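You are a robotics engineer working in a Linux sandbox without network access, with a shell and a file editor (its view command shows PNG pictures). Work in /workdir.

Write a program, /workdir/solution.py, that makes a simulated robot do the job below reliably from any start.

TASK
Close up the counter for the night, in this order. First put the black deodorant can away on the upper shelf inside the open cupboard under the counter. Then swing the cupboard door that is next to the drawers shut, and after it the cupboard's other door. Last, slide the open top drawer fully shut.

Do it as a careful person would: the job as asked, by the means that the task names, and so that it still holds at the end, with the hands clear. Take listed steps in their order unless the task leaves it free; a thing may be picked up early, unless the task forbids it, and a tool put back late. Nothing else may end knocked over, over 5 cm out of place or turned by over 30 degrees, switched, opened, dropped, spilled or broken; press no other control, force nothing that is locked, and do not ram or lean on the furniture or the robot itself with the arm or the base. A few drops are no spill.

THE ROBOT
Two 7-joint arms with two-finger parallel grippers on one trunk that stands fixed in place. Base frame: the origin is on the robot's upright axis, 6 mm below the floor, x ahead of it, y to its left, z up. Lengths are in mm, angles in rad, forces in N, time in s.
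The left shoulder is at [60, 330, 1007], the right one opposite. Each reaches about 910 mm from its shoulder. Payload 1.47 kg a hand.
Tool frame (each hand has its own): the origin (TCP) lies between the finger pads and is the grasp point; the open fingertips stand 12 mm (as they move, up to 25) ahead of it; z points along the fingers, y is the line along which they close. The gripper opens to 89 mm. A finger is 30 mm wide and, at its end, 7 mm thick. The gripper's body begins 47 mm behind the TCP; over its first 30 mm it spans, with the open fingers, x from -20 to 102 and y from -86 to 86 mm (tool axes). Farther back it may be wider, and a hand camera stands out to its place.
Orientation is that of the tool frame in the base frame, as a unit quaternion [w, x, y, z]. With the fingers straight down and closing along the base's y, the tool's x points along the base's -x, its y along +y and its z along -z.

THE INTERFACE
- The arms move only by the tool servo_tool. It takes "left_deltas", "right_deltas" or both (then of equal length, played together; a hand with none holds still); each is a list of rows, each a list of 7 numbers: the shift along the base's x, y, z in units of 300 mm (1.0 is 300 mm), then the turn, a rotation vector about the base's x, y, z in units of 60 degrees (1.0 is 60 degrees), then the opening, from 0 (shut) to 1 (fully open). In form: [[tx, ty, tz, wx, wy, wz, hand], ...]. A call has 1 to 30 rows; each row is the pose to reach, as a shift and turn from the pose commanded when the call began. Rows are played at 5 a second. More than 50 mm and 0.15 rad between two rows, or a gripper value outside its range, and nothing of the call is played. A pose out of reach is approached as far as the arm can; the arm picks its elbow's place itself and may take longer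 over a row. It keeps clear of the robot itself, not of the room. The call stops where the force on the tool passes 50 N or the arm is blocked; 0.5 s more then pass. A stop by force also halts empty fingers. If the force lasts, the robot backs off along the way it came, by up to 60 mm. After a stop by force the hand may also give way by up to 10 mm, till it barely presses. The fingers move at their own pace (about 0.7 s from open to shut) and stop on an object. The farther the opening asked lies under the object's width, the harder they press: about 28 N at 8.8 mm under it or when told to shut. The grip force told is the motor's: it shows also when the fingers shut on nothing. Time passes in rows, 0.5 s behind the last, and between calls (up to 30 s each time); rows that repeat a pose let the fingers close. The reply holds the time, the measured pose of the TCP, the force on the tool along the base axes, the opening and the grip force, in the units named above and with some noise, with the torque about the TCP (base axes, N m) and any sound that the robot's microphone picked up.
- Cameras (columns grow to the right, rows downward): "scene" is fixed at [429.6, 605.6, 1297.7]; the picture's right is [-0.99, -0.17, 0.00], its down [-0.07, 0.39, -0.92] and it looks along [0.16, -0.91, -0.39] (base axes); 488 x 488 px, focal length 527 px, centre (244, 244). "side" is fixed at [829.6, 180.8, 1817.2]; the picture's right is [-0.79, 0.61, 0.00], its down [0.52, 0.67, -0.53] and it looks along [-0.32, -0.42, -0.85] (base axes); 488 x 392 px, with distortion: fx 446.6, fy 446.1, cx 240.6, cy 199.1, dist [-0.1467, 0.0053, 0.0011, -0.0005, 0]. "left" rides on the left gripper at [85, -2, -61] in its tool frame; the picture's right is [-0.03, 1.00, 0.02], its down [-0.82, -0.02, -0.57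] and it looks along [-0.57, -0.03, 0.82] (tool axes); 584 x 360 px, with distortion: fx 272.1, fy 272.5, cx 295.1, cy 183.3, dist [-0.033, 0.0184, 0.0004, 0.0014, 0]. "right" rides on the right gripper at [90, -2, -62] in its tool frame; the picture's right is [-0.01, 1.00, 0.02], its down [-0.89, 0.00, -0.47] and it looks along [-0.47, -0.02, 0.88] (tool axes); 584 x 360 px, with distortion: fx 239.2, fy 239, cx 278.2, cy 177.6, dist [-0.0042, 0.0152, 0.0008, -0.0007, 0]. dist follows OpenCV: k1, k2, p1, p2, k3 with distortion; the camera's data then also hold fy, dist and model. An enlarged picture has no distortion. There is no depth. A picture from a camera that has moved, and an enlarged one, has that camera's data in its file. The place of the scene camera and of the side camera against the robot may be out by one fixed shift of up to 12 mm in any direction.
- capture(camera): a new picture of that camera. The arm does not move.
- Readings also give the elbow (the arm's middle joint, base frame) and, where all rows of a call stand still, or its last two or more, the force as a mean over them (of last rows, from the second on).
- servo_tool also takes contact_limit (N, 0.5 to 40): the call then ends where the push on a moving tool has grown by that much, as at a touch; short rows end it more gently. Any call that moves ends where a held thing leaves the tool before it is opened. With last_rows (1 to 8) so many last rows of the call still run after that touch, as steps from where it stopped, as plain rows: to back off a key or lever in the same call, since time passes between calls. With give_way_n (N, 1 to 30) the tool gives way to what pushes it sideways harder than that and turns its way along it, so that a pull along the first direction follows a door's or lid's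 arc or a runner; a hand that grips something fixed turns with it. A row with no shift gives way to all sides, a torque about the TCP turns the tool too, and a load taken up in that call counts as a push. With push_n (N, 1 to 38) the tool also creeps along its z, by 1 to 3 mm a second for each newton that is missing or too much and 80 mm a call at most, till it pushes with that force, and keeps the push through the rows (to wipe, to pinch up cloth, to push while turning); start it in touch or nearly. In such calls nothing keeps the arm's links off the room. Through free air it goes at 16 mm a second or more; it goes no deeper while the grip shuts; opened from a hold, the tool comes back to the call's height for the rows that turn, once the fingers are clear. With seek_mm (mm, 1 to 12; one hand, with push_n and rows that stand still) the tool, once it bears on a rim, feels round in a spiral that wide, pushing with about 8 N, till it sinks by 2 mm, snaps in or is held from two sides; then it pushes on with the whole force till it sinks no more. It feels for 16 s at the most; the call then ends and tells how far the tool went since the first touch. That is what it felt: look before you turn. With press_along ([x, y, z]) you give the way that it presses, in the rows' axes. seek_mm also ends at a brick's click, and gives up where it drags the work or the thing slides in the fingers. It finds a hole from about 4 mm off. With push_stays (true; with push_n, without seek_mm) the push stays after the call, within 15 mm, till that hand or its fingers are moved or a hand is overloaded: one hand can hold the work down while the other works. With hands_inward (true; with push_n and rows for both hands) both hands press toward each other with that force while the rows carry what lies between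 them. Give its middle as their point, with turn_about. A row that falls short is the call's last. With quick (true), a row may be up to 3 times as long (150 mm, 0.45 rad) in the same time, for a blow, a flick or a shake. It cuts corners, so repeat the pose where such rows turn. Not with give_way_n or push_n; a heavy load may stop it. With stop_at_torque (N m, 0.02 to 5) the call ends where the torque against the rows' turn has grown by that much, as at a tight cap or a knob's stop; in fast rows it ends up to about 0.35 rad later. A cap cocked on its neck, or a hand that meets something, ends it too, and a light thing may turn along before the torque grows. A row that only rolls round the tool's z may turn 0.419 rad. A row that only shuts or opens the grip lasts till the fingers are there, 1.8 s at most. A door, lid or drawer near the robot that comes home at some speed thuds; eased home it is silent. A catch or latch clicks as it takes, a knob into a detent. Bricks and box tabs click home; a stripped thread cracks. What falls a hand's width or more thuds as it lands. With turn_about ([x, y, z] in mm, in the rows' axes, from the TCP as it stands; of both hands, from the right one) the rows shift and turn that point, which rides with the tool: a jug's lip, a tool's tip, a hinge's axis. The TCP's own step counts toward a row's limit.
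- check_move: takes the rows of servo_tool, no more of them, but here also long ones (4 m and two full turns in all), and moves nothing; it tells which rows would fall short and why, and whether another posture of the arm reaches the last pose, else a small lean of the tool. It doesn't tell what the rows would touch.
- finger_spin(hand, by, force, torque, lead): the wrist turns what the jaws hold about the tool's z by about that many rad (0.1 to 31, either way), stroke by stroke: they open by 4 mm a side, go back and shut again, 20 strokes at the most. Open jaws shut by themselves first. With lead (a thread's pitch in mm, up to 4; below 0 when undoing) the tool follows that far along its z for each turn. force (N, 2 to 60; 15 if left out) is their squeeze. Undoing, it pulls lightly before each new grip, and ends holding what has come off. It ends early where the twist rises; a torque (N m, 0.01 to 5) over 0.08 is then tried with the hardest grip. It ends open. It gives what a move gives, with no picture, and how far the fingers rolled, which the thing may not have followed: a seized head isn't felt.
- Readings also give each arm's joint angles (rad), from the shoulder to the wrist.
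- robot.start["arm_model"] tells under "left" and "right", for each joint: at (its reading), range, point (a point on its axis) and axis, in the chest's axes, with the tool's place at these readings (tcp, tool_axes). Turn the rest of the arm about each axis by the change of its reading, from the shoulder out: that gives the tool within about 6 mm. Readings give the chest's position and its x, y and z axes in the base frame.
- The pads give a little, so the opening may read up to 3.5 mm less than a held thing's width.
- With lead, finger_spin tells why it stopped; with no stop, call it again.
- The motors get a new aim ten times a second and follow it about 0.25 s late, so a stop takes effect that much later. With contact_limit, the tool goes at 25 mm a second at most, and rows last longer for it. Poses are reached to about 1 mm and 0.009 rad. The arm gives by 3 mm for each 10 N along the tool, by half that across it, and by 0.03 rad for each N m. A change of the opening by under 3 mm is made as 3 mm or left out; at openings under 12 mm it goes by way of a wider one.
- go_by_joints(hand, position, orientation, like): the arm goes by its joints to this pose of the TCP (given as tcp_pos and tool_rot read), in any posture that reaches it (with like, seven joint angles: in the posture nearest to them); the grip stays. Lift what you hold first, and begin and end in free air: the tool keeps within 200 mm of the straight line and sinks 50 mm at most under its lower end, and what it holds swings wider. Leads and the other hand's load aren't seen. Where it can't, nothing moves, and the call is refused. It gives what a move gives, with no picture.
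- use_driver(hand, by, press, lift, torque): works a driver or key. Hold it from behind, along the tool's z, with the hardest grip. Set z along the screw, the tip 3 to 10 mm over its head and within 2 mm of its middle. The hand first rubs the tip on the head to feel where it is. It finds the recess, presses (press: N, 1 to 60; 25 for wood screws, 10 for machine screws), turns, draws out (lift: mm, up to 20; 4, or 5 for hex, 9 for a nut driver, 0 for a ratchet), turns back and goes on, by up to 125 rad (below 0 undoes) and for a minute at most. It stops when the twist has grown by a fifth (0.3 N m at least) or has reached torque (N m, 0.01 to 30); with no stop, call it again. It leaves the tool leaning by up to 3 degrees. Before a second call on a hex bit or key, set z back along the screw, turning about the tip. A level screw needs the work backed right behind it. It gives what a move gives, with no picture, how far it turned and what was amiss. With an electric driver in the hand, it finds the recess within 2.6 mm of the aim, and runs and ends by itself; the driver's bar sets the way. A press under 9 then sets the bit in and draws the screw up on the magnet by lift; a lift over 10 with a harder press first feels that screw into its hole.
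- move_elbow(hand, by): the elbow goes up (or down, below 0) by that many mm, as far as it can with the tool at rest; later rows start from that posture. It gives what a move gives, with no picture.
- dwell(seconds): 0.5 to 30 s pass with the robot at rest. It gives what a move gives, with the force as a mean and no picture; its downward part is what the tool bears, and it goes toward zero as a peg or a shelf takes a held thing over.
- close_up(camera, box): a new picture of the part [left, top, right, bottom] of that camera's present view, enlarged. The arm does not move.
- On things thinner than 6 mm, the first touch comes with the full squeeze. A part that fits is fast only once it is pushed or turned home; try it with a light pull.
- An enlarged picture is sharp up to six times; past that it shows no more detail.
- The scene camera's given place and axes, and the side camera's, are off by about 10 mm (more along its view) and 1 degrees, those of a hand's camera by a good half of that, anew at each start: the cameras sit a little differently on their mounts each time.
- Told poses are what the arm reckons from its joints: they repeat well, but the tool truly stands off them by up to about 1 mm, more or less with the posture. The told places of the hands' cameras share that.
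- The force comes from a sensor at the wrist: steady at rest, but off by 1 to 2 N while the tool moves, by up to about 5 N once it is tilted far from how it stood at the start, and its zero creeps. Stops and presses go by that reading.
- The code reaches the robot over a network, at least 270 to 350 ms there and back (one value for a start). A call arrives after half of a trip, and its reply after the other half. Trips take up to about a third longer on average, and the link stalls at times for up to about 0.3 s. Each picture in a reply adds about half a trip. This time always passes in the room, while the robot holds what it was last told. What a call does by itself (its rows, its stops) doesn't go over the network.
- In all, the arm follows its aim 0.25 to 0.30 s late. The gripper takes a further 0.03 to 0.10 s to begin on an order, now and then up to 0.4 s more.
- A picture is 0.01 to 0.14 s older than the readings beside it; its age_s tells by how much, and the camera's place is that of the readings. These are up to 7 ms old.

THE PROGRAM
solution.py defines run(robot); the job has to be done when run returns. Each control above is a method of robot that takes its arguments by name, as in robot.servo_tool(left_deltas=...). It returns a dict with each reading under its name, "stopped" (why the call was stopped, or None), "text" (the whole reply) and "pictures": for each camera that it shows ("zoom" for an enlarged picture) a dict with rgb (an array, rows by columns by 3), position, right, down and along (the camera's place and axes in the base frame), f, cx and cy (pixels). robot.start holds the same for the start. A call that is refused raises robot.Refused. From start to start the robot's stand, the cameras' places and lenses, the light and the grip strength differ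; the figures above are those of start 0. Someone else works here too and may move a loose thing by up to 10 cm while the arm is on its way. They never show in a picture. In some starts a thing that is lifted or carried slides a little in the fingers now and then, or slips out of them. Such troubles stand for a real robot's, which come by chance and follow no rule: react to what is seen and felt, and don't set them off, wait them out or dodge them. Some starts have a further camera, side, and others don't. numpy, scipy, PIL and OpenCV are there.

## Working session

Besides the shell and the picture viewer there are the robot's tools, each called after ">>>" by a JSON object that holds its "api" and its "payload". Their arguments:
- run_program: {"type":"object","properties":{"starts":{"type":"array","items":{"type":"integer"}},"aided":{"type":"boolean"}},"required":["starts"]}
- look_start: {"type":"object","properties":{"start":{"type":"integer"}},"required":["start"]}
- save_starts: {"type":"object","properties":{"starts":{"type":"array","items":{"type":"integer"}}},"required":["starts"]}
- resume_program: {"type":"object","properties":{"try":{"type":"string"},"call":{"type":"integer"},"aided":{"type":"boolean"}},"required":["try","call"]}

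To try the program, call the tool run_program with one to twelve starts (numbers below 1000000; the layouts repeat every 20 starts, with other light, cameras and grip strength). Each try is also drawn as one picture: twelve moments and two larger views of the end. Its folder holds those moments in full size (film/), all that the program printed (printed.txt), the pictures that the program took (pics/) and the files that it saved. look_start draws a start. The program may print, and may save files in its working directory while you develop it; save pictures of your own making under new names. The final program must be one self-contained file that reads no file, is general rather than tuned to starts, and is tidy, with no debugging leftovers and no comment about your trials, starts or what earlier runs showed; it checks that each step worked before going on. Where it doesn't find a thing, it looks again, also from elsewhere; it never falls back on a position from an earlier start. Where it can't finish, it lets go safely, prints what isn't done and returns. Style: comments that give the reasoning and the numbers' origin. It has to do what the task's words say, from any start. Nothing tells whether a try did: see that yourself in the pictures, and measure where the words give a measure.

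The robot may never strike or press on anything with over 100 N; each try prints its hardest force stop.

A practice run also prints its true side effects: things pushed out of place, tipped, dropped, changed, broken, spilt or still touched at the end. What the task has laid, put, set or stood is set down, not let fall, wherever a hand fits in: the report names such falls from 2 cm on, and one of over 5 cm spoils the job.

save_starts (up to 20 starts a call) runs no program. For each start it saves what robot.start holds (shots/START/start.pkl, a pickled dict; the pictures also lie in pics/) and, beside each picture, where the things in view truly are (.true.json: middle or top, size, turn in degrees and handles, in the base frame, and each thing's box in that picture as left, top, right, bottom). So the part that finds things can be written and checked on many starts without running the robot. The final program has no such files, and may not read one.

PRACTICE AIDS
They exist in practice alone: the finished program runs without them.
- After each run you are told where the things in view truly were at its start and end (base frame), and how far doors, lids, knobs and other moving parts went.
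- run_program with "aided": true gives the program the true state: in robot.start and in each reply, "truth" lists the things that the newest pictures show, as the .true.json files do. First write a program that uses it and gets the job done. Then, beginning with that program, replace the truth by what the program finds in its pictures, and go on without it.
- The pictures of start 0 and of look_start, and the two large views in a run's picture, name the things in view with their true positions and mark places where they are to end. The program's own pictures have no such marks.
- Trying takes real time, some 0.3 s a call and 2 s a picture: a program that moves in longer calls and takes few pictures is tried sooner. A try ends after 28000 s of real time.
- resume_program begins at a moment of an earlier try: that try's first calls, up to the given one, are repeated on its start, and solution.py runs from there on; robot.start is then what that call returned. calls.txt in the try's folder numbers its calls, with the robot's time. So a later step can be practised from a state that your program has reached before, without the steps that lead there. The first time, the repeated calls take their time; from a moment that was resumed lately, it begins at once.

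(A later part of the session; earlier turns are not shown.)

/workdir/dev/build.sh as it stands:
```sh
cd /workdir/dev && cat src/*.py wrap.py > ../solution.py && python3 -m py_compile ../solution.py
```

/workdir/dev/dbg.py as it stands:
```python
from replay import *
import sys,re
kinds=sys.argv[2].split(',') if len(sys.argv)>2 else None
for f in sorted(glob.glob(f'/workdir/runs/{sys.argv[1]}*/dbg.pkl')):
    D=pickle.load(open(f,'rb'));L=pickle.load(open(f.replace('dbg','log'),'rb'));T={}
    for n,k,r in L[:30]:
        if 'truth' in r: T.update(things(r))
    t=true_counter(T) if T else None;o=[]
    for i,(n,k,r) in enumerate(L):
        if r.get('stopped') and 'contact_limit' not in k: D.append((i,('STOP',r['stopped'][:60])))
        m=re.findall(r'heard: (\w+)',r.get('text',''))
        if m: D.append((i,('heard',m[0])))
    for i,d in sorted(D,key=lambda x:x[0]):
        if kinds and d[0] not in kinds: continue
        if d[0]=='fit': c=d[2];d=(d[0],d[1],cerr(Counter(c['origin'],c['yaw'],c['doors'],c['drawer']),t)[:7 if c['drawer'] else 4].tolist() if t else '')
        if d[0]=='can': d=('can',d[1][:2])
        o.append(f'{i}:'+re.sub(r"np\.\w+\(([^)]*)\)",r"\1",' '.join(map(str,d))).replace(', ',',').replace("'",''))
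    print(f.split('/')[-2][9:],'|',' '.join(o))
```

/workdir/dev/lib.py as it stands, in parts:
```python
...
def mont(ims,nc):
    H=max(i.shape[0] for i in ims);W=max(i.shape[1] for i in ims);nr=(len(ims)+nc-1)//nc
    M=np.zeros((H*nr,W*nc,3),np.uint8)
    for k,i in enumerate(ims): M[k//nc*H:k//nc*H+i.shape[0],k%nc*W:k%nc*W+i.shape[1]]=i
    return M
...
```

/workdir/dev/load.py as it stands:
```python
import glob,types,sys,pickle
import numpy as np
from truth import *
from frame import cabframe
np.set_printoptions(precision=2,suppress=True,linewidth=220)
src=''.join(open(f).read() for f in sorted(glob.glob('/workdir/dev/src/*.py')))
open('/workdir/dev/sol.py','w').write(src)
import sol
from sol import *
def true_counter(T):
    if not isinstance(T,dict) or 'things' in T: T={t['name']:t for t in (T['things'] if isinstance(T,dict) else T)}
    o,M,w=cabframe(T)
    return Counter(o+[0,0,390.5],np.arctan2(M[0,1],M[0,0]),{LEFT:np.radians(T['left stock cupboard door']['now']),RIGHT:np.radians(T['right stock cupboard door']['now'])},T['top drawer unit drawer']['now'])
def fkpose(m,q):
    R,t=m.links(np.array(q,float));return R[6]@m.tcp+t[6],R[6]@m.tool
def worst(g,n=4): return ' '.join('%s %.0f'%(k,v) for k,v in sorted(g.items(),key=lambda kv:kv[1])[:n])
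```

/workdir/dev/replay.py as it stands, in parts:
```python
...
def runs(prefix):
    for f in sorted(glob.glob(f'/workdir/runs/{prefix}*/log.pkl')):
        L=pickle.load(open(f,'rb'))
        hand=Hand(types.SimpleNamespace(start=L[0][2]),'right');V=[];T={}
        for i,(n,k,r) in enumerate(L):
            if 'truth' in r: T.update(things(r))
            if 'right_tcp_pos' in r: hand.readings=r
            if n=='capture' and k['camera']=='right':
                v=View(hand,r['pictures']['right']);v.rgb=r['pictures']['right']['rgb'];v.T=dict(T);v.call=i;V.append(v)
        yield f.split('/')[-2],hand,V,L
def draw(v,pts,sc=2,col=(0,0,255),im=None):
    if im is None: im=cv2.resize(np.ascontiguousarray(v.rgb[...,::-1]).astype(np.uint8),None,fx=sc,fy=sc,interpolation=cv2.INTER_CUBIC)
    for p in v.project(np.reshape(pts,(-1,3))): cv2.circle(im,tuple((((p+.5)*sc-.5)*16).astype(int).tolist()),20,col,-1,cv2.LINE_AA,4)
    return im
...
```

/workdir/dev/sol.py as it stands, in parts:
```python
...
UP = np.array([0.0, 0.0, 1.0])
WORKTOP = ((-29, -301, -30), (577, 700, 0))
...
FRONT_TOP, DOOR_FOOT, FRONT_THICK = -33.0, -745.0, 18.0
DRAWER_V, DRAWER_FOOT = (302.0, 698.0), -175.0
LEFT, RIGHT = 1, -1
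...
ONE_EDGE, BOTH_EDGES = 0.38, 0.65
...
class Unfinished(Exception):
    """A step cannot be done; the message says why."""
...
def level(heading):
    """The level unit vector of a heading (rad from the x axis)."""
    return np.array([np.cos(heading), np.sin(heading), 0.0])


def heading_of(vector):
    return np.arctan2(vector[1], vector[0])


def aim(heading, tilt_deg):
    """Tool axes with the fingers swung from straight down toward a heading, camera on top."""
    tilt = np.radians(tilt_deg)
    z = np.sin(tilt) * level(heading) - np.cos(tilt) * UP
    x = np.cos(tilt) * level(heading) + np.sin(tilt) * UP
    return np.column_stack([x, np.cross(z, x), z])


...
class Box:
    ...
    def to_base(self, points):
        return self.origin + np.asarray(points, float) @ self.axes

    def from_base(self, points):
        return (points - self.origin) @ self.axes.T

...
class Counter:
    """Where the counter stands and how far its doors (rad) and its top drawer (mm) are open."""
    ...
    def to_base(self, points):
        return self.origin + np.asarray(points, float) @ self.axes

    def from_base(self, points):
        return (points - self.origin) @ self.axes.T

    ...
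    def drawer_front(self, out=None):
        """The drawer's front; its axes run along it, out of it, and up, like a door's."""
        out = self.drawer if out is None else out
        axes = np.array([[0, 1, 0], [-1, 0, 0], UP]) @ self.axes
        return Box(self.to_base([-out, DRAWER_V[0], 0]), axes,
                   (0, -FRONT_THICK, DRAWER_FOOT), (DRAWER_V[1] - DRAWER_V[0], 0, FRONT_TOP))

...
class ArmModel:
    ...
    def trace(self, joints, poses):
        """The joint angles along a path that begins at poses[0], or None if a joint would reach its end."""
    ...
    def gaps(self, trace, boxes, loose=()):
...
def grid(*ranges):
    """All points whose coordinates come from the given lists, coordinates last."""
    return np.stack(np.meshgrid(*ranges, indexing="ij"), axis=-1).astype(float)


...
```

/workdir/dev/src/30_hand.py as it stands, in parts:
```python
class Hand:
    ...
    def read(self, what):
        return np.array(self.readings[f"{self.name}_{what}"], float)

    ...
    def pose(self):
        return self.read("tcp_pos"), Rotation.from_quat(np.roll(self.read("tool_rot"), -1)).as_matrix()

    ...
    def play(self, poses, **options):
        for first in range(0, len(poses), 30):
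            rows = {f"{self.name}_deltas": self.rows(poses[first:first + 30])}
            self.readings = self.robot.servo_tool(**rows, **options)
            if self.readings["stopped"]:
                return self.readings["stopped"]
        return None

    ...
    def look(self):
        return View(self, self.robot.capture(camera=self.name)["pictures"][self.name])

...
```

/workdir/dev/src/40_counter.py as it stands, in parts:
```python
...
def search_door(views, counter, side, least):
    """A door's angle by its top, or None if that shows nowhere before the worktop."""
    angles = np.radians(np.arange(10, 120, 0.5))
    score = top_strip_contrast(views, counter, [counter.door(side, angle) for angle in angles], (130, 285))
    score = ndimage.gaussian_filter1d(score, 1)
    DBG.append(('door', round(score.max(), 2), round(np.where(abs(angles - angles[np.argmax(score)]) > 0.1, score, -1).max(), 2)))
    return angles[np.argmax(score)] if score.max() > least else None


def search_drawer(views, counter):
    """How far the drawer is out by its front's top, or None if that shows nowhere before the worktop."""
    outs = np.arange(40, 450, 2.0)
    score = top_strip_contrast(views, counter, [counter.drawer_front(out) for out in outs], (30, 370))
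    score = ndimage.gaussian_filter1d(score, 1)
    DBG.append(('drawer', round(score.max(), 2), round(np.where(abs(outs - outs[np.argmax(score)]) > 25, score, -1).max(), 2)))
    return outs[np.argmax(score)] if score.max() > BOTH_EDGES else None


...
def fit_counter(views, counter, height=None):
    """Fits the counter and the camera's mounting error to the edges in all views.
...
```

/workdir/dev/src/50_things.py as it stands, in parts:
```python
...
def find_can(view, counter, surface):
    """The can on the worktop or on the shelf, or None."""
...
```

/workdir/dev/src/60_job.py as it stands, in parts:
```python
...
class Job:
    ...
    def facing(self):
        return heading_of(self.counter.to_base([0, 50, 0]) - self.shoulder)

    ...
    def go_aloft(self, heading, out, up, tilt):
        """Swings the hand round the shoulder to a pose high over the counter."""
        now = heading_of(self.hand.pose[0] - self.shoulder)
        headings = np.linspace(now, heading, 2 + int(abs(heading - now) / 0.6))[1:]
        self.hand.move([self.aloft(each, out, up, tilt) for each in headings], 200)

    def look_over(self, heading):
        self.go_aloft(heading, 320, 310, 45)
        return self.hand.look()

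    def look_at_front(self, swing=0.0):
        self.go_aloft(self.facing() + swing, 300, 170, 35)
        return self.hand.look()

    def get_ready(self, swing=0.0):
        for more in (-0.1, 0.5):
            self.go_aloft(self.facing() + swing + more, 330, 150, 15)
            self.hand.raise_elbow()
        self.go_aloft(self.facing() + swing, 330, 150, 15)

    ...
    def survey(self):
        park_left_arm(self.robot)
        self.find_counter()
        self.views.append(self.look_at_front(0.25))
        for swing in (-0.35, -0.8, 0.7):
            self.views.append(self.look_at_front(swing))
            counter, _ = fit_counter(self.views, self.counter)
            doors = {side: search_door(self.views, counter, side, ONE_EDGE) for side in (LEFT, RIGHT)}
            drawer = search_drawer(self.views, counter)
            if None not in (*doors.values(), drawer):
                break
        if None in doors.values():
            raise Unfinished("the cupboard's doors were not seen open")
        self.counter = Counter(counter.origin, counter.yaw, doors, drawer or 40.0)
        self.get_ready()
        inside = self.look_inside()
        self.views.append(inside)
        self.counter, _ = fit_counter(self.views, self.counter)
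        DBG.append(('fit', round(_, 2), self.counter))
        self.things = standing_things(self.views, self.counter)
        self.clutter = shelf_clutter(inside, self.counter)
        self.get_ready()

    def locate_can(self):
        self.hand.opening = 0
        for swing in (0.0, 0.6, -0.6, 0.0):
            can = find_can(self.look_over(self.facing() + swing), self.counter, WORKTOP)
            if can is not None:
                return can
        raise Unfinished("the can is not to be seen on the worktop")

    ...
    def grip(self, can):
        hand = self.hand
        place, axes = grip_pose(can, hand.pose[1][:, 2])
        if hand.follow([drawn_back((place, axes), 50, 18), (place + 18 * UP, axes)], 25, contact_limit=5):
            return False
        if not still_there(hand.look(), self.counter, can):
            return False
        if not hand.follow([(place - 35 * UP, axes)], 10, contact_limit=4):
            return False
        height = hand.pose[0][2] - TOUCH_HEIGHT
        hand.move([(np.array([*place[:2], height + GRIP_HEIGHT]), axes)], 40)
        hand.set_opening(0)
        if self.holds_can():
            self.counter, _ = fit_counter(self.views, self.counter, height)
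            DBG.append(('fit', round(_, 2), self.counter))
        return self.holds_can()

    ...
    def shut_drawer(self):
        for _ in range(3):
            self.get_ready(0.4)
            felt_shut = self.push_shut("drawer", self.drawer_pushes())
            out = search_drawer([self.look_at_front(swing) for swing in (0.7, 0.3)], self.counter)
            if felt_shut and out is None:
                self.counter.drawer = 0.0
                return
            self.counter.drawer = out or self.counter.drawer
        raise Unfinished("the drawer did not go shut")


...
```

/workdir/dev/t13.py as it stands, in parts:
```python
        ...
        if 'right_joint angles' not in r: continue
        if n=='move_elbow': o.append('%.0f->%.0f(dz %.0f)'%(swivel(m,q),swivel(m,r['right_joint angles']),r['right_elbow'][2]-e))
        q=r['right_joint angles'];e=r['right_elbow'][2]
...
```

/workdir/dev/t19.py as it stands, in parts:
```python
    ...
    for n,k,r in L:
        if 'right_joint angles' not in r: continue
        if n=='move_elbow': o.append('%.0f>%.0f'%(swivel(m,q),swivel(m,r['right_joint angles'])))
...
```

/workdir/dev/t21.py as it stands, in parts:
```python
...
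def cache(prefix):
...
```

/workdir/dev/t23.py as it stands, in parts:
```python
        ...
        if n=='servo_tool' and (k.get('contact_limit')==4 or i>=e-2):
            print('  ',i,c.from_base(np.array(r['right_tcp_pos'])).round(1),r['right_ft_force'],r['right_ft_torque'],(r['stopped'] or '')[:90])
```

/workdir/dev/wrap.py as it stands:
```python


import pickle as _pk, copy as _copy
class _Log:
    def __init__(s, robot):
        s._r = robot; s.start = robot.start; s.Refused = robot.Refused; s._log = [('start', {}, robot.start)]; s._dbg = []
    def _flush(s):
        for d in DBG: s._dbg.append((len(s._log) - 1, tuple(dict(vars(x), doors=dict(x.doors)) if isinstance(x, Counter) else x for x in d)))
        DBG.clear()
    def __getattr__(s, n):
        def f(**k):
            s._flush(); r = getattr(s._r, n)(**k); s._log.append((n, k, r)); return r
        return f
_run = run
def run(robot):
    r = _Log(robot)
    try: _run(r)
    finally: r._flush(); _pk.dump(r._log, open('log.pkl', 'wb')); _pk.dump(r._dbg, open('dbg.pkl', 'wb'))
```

```bash
cd /workdir/dev; cat > t25.py <<'E'
from replay import *
import sys
for s in sys.argv[1:]:
    f=glob.glob(f'/workdir/runs/{s}/log.pkl')[0];L=pickle.load(open(f,'rb'));D=pickle.load(open(f.replace('log','dbg'),'rb'))
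    c=[d[2] for i,d in D if d[0]=='fit'][-1];print(s,round(c['drawer'],1));c=Counter(c['origin'],c['yaw'])
    e=[i for i,d in D if d[0]=='door'][-1]
    for i,(n,k,r) in enumerate(L):
        if i>e+5 and n=='servo_tool' and (r['stopped'] or 'contact_limit' in k):
            print('  ',i,k.get('contact_limit'),c.from_base(np.array(r['right_tcp_pos'])).round(),r['right_ft_force'],np.round(r['right_joint angles'],2),np.round(r['right_elbow']),(r['stopped'] or '')[:110])
        if i>e:
            for j,d in D:
                if j==i: print('  ',i,str(d).replace('np.float64',''))
E
python t25.py 011_start77 011_start89 011_start75 011_start82
```

```text
011_start77 40.0
   84 ('path', 20, (0, ((20, 'worktop'), 0.16)))
   86 5 [-93. 500. -55.] [0.1, 0.1, -0.6] [ 0.88  0.74  0.47  1.54 -1.21  0.99  1.86] [ 190. -136. 1191.] 
   88 15 [-17. 501. -63.] [-5.3, -1.2, -0.1] [ 0.88  0.85  0.38  1.39 -1.32  0.94  1.84] [ 206. -123. 1164.] 
   88 ('press', 15, False, (-11.2))
   93 ('drawer', (0.47), (0.24))
   98 ('path', 20, (0, ((20, 'worktop'), 0.15)))
   100 5 [-92. 500. -54.] [0.1, 0.1, -0.3] [ 0.91  0.73  0.42  1.54 -1.17  0.96  1.85] [ 185. -135. 1194.] 
   102 15 [-17. 501. -63.] [-3.6, -1.0, -1.6] [ 0.92  0.84  0.32  1.4  -1.3   0.92  1.85] [ 200. -120. 1165.] 
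   102 ('press', 15, False, (-11.8))
   107 ('drawer', (0.46), (0.22))
   112 ('path', 20, (0, ((20, 'worktop'), 0.14)))
   114 5 [-91. 500. -55.] [0.1, 0.3, -0.5] [ 0.95  0.72  0.36  1.53 -1.14  0.95  1.83] [ 179. -131. 1194.] 
   116 15 [-17. 500. -63.] [-4.4, -1.2, -1.1] [ 0.95  0.83  0.27  1.4  -1.26  0.89  1.84] [ 195. -118. 1167.] 
   116 ('press', 15, False, (-11.5))
   121 ('drawer', (0.46), (0.25))
011_start89 40.0
   84 ('path', 17, (0, ((20, 'worktop'), 0.26)))
   86 5 [-92. 500. -55.] [0.2, 0.2, 0.2] [ 1.11  1.03  0.32  1.   -1.05  1.12  1.69] [ 168.  -74. 1114.] 
   88 15 [-16. 501. -60.] [-6.7, -0.6, 7.2] [ 1.1   1.19  0.24  0.77 -1.09  1.07  1.61] [ 181.  -65. 1068.] 
   88 ('press', 15, False, (-11.8))
   94 ('drawer', (0.42), (0.25))
   99 ('path', 17, (0, ((20, 'worktop'), 0.26)))
   101 5 [-91. 501. -25.] [0.5, 0.3, 0.4] [ 1.13  0.99  0.28  1.   -0.98  1.12  1.65] [ 162.  -77. 1127.] stopped in row 6 (right hand): the force on the tool changed by as much as was asked; the commanded pose now l
   106 ('drawer', (0.45), (0.26))
   111 ('path', 17, (0, ((20, 'worktop'), 0.26)))
   113 5 [-91. 499. -26.] [1.6, 0.4, 0.1] [ 1.26  0.96  0.02  1.02 -0.76  1.04  1.59] [ 141.  -72. 1131.] stopped in row 6 (right hand): the force on the tool changed by as much as was asked; the commanded pose now l
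   118 ('drawer', (0.44), (0.25))
011_start75 40.0
   84 ('path', 20, (3, ((20, 'worktop'), 0.17)))
   86 5 [-92. 415. -43.] [0.2, 1.4, 1.0] [ 0.95  0.85  0.21  1.35 -1.15  0.67  2.08] [ 199. -117. 1163.] stopped in row 9 (right hand): the force on the tool changed by as much as was asked; the commanded pose now l
   91 ('drawer', (0.1), (0.09))
   96 ('path', 20, (3, ((20, 'worktop'), 0.13)))
   98 5 [-93. 415. -43.] [-0.2, 0.8, 0.3] [ 1.18  0.83 -0.14  1.38 -0.84  0.53  1.96] [ 162.  -99. 1165.] stopped in row 9 (right hand): the force on the tool changed by as much as was asked; the commanded pose now l
   103 ('drawer', (0.1), (0.09))
   108 ('path', 20, (3, ((20, 'worktop'), 0.13)))
   110 5 [-93. 415. -43.] [0.1, 1.2, 0.1] [ 1.26  0.84 -0.25  1.39 -0.74  0.5   1.92] [ 150.  -94. 1164.] stopped in row 9 (right hand): the force on the tool changed by as much as was asked; the commanded pose now l
   115 ('drawer', (0.1), (0.09))
011_start82 40.0
   84 ('path', 20, (1, ((20, 'worktop'), 0.15)))
   86 5 [-93. 494. -44.] [-0.1, -0.9, 0.5] [ 1.07  0.85  0.22  1.3  -1.12  0.69  2.01] [ 173. -102. 1161.] stopped in row 9 (right hand): the force on the tool changed by as much as was asked; the commanded pose now l
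   91 ('drawer', (0.48), (0.28))
   96 ('path', 20, (1, ((20, 'worktop'), 0.14)))
   98 5 [-92. 494. -44.] [0.2, -0.6, 0.0] [ 1.28  0.84 -0.12  1.33 -0.82  0.56  1.91] [ 137.  -90. 1164.] stopped in row 9 (right hand): the force on the tool changed by as much as was asked; the commanded pose now l
   103 ('drawer', (0.48), (0.26))
   108 ('path', 20, (1, ((20, 'worktop'), 0.14)))
   110 5 [-93. 494. -44.] [-0.2, -0.6, 0.1] [ 1.34  0.84 -0.19  1.34 -0.76  0.53  1.88] [ 129.  -87. 1165.] stopped in row 10 (right hand): the force on the tool changed by as much as was asked; the commanded pose now 
   115 ('drawer', (0.47), (0.27))
```

View /workdir/runs/011_start89/film.png

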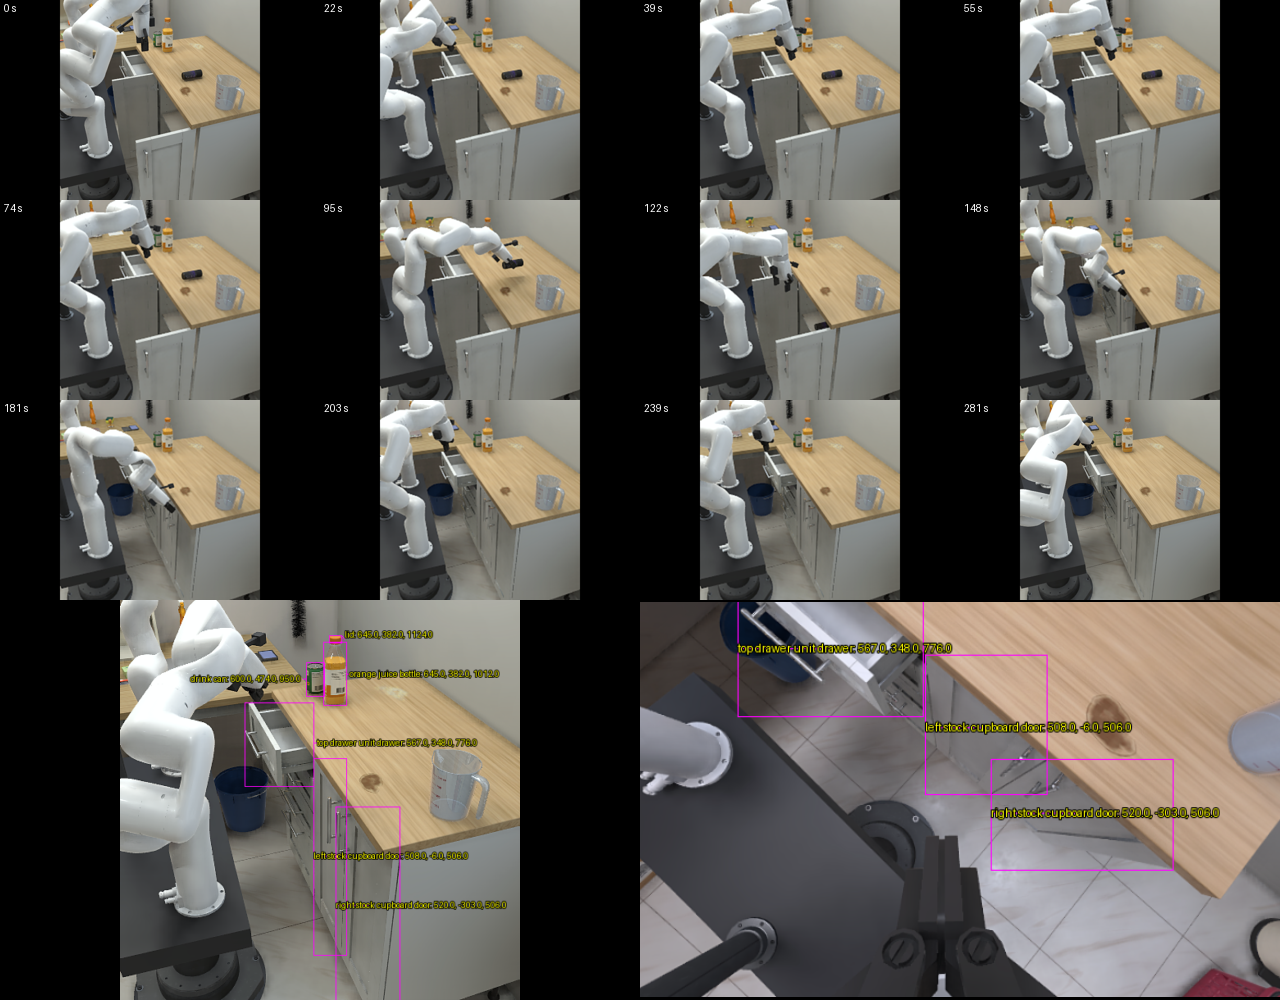

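```bash
cd /workdir/dev; python dbg.py 011 drawer,door,fit | cut -c1-330; cat > t26.py <<'E'
from t21 import *
ims=[]
for s,out in(('75',150),('77',179),('82',150)):
  for name,hand,V,L,D,c in cache('011_start'+s):
    f=c.drawer_front(out);pts=f.to_base(grid(np.linspace(30,370,6),[-27,9],[FRONT_TOP]))
    for v in (V[0],V[2],V[-2]): ims.append(draw(v,pts,1))
cv2.imwrite('/workdir/out/a.png',lib.mont(ims,3))
E
python t26.py
```

```text
65 | 8:fit 0.87  12:door 0.88 0.18 12:door 0.69 0.37 12:drawer 1.0 0.48 19:fit 0.88  38:fit 0.89  61:door 0.22 0.17 75:door 0.3 0.26 89:drawer 0.32 0.26
69 | 8:fit 0.89  12:door 0.95 0.28 12:door 0.85 0.23 12:drawer 1.0 0.39 19:fit 0.96  38:fit 0.96  61:door 0.19 0.17 75:door 0.28 0.24 90:drawer 0.33 0.28
75 | 8:fit 0.97  12:door 0.94 0.39 12:door 0.59 0.29 12:drawer 0.6 0.41 14:door 0.94 0.39 14:door 0.59 0.26 14:drawer 0.6 0.41 16:door 0.93 0.39 16:door 0.6 0.22 16:drawer 0.6 0.41 23:fit 0.9  42:fit 0.9  65:door 0.29 0.26 79:door 0.3 0.22 91:drawer 0.1 0.09 103:drawer 0.1 0.09 115:drawer 0.1 0.09
76 | 8:fit 0.94  12:door 0.98 0.23 12:door 0.94 0.22 12:drawer 1.0 0.45 19:fit 0.91  38:fit 0.95  61:door 0.19 0.17 75:door 0.25 0.17 89:drawer 0.39 0.32
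77 | 8:fit 0.87  12:door 0.94 0.24 12:door 0.94 0.22 12:drawer 0.56 0.3 14:door 0.94 0.25 14:door 0.95 0.22 14:drawer 0.56 0.3 16:door 0.94 0.2 16:door 0.95 0.2 16:drawer 0.55 0.3 23:fit 0.94  42:fit 0.94  65:door 0.28 0.22 79:door 0.28 0.19 93:drawer 0.47 0.24 107:drawer 0.46 0.22 121:drawer 0.46 0.25
78 | 8:fit 0.9  12:door 0.96 0.23 12:door 0.98 0.25 12:drawer 0.77 0.39 19:fit 0.94  38:fit 0.92  61:door 0.19 0.15 75:door 0.26 0.17 89:drawer 0.33 0.33
79 | 8:fit 0.94  12:door 0.97 0.3 12:door 0.99 0.21 12:drawer 0.75 0.43 19:fit 0.96  38:fit 0.95  61:door 0.32 0.26 75:door 0.2 0.15 89:drawer 0.38 0.2
80 | 8:fit 0.95  12:door 0.97 0.14 12:door 0.99 0.24 12:drawer 0.98 0.4 19:fit 0.97  38:fit 0.96  61:door 0.19 0.15 75:door 0.22 0.19 89:drawer 0.2 0.18
81 | 8:fit 0.96  12:door 0.95 0.31 12:door 0.98 0.21 12:drawer 0.81 0.42 19:fit 0.97  38:fit 0.97  61:door 0.22 0.18 75:door 0.24 0.17 89:drawer 0.25 0.23
82 | 8:fit 0.97  12:door 0.99 0.33 12:door 0.89 0.22 12:drawer 0.6 0.33 14:door 0.99 0.33 14:door 0.88 0.17 14:drawer 0.6 0.33 16:door 0.99 0.22 16:door 0.88 0.16 16:drawer 0.59 0.29 23:fit 0.93  42:fit 0.92  65:door 0.23 0.19 79:door 0.27 0.26 91:drawer 0.48 0.28 103:drawer 0.48 0.26 115:drawer 0.47 0.27
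83 | 8:fit 0.92  12:door 0.75 0.21 12:door 0.97 0.3 12:drawer 1.0 0.51 19:fit 0.93  38:fit 0.93  61:door 0.19 0.15 75:door 0.26 0.19 89:drawer 0.34 0.21
89 | 8:fit 0.94  12:door 0.97 0.36 12:door 0.7 0.24 12:drawer 0.64 0.36 14:door 0.97 0.36 14:door 0.7 0.19 14:drawer 0.64 0.36 16:door 0.97 0.24 16:door 0.7 0.19 16:drawer 0.63 0.32 23:fit 0.93  42:fit 0.94  65:door 0.23 0.21 79:door 0.31 0.2 94:drawer 0.42 0.25 106:drawer 0.45 0.26 118:drawer 0.44 0.25
```

View /workdir/out/a.png

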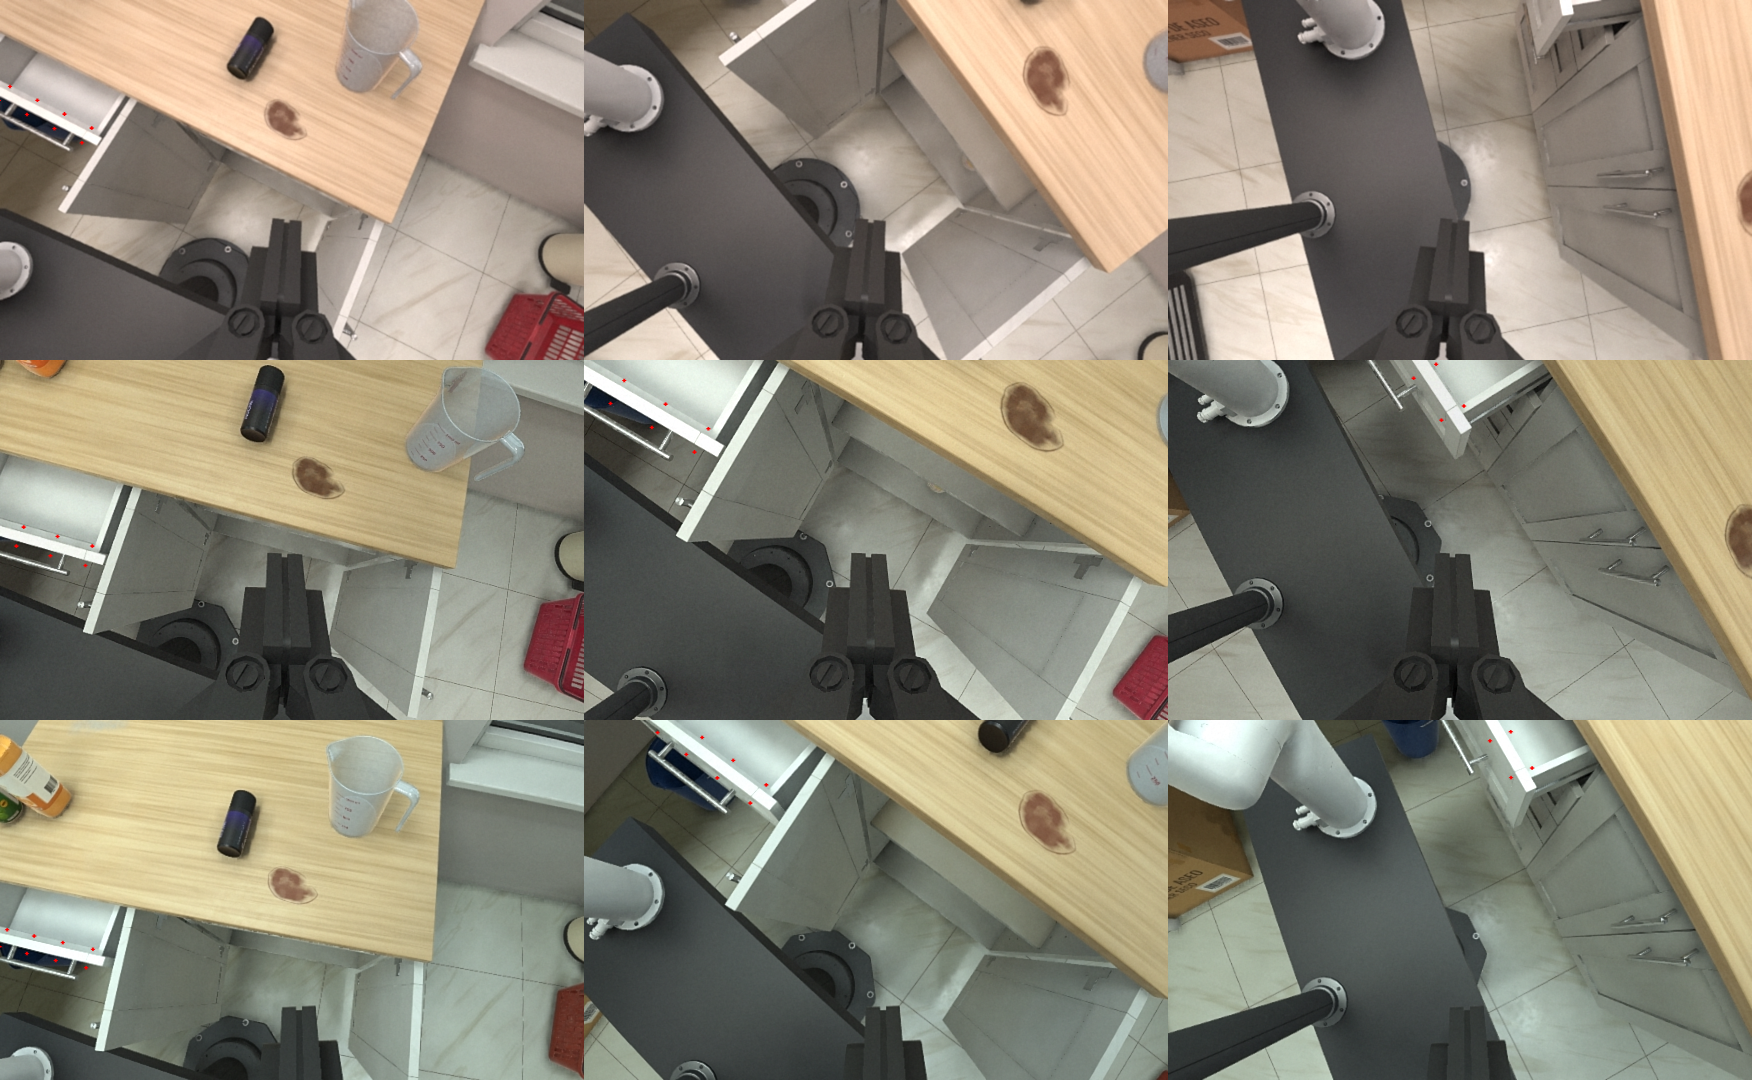

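```bash
cd /workdir/dev; cat > t27.py <<'E'
from t21 import *
for name,hand,V,L,D,c in cache('011'):
    print(name[9:],'lean %.0f f %.0f'%(np.degrees(np.arcsin(-V[0].mount_axes[0,2])),V[0].focal[0]),[round(np.linalg.norm((c.to_base([u,v,0])-hand.model.shoulder)[:2])) for u,v in((150,100),(-100,500),(-150,300),(-150,-300))],end=' | ')
print()
m=hand.model
for call in (V[0].call-1,V[5].call-1):
  r=L[call][2];hand.readings=r;h=heading_of(hand.pose[0]-m.shoulder);print(hand.joints)
  for out,up in((320,310),(400,310),(400,380),(480,310)):
    for tilt in(60,75):
        tr=m.trace(hand.joints,[hand.pose,(m.shoulder+out*level(h)+up*UP,aim(h,tilt))])
        print(out,up,tilt,None if tr is None else (tr[-1].round(2),worst(m.gaps(tr,{}),2)))
E
python t27.py
```

```text
65 lean 35 f 302 [656, 653, 471, 444] | 69 lean 27 f 263 [655, 745, 547, 335] | 75 lean 34 f 284 [697, 827, 626, 309] | 76 lean 32 f 247 [648, 673, 485, 408] | 77 lean 35 f 309 [640, 674, 484, 397] | 78 lean 32 f 301 [653, 675, 488, 414] | 79 lean 28 f 257 [639, 674, 484, 394] | 80 lean 27 f 257 [670, 744, 549, 361] | 81 lean 30 f 276 [671, 700, 512, 412] | 82 lean 28 f 290 [674, 765, 568, 342] | 83 lean 36 f 282 [641, 624, 444, 454] | 89 lean 29 f 250 [655, 745, 547, 336] | 
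[ 0.46 -0.89 -0.06  2.05 -0.13  1.19  0.11]
320 310 60 (array([ 0.45, -1.08, -0.06,  2.32, -0.17,  0.85,  0.13]), 'self 160 head 172')
320 310 75 (array([ 0.41, -1.22, -0.06,  2.56, -0.22,  0.49,  0.16]), 'self 127 head 172')
400 310 60 (array([ 0.45, -0.82, -0.09,  2.23, -0.18,  0.69,  0.13]), 'self 171 head 177')
400 310 75 (array([ 0.4 , -0.92, -0.08,  2.47, -0.23,  0.28,  0.17]), 'self 140 head 175')
400 380 60 (array([ 0.47, -0.72, -0.08,  1.96, -0.16,  0.85,  0.11]), 'head 175 mast 183')
400 380 75 (array([ 0.43, -0.84, -0.08,  2.23, -0.21,  0.44,  0.15]), 'self 171 head 174')
480 310 60 (array([ 0.47, -0.56, -0.12,  2.09, -0.17,  0.57,  0.12]), 'head 178 mast 183')
480 310 75 (array([ 0.4 , -0.62, -0.1 ,  2.32, -0.23,  0.14,  0.18]), 'self 160 head 177')
[ 0.98 -1.05  0.09  2.44  0.15  1.15 -0.14]
320 310 60 (array([ 1.  , -1.08,  0.07,  2.32,  0.2 ,  0.86, -0.15]), 'head 78 mast 128')
320 310 75 (array([ 1.04, -1.22,  0.07,  2.56,  0.26,  0.49, -0.19]), 'head 91 self 127')
400 310 60 (array([ 0.99, -0.83,  0.1 ,  2.23,  0.21,  0.69, -0.15]), 'head 63 mast 131')
400 310 75 (array([ 1.05, -0.92,  0.1 ,  2.47,  0.28,  0.28, -0.21]), 'head 86 mast 130')
400 380 60 (array([ 0.97, -0.72,  0.1 ,  1.96,  0.19,  0.86, -0.13]), 'head 52 mast 130')
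400 380 75 (array([ 1.02, -0.84,  0.1 ,  2.23,  0.25,  0.45, -0.18]), 'head 63 mast 129')
480 310 60 (array([ 0.97, -0.57,  0.15,  2.09,  0.2 ,  0.57, -0.14]), 'head 54 mast 124')
480 310 75 (array([ 1.05, -0.62,  0.12,  2.32,  0.28,  0.14, -0.21]), 'head 77 mast 120')
```

```bash
cd /workdir/dev; python - <<'E'
p='src/40_counter.py';s=open(p).read()
s=s.replace("def search_drawer(views, counter):","def search_drawer(views, counter, least):").replace("if score.max() > BOTH_EDGES else None","if score.max() > least else None")
open(p,'w').write(s)
p='src/60_job.py';s=open(p).read()
s=s.replace('''    def look_at_front(''','''    def look_toward(self, u, v):
        self.go_aloft(heading_of(self.counter.to_base([u, v, 0]) - self.shoulder), 400, 310, 60)
        return self.hand.look()

    def look_at_front(''')
a=s.index("        self.views.append(self.look_at_front(0.25))");b=s.index("        self.get_ready()\n        inside")
s=s[:a]+'''        self.views += [self.look_toward(-100, np.mean(DRAWER_V)), self.look_at_front(0.25)]
        for swing, least in ((-0.35, BOTH_EDGES), (-0.8, BOTH_EDGES), (0.7, ONE_EDGE)):
            self.views.append(self.look_at_front(swing))
            counter, _ = fit_counter(self.views, self.counter)
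            doors = {side: search_door(self.views, counter, side, least) for side in (LEFT, RIGHT)}
            drawer = search_drawer(self.views, counter, least)
            if None not in (*doors.values(), drawer):
                break
        else:
            raise Unfinished("the open doors and the open drawer were not all found")
        self.counter = Counter(counter.origin, counter.yaw, doors, drawer)
'''+s[b:]
s=s.replace('''        for swing in (0.0, 0.6, -0.6, 0.0):
            can = find_can(self.look_over(self.facing() + swing), self.counter, WORKTOP)
''','''        for v in (50, 400, -250, 150):
            can = find_can(self.look_toward(150, v), self.counter, WORKTOP)
''')
s=s.replace('''            out = search_drawer([self.look_at_front(swing) for swing in (0.7, 0.3)], self.counter)
''','''            views = [self.look_toward(u, np.mean(DRAWER_V)) for u in (-250, 50)]
            out = search_drawer(views, self.counter, BOTH_EDGES if felt_shut else ONE_EDGE)
''')
open(p,'w').write(s)
E
sh build.sh
```

```text
(no output)
```

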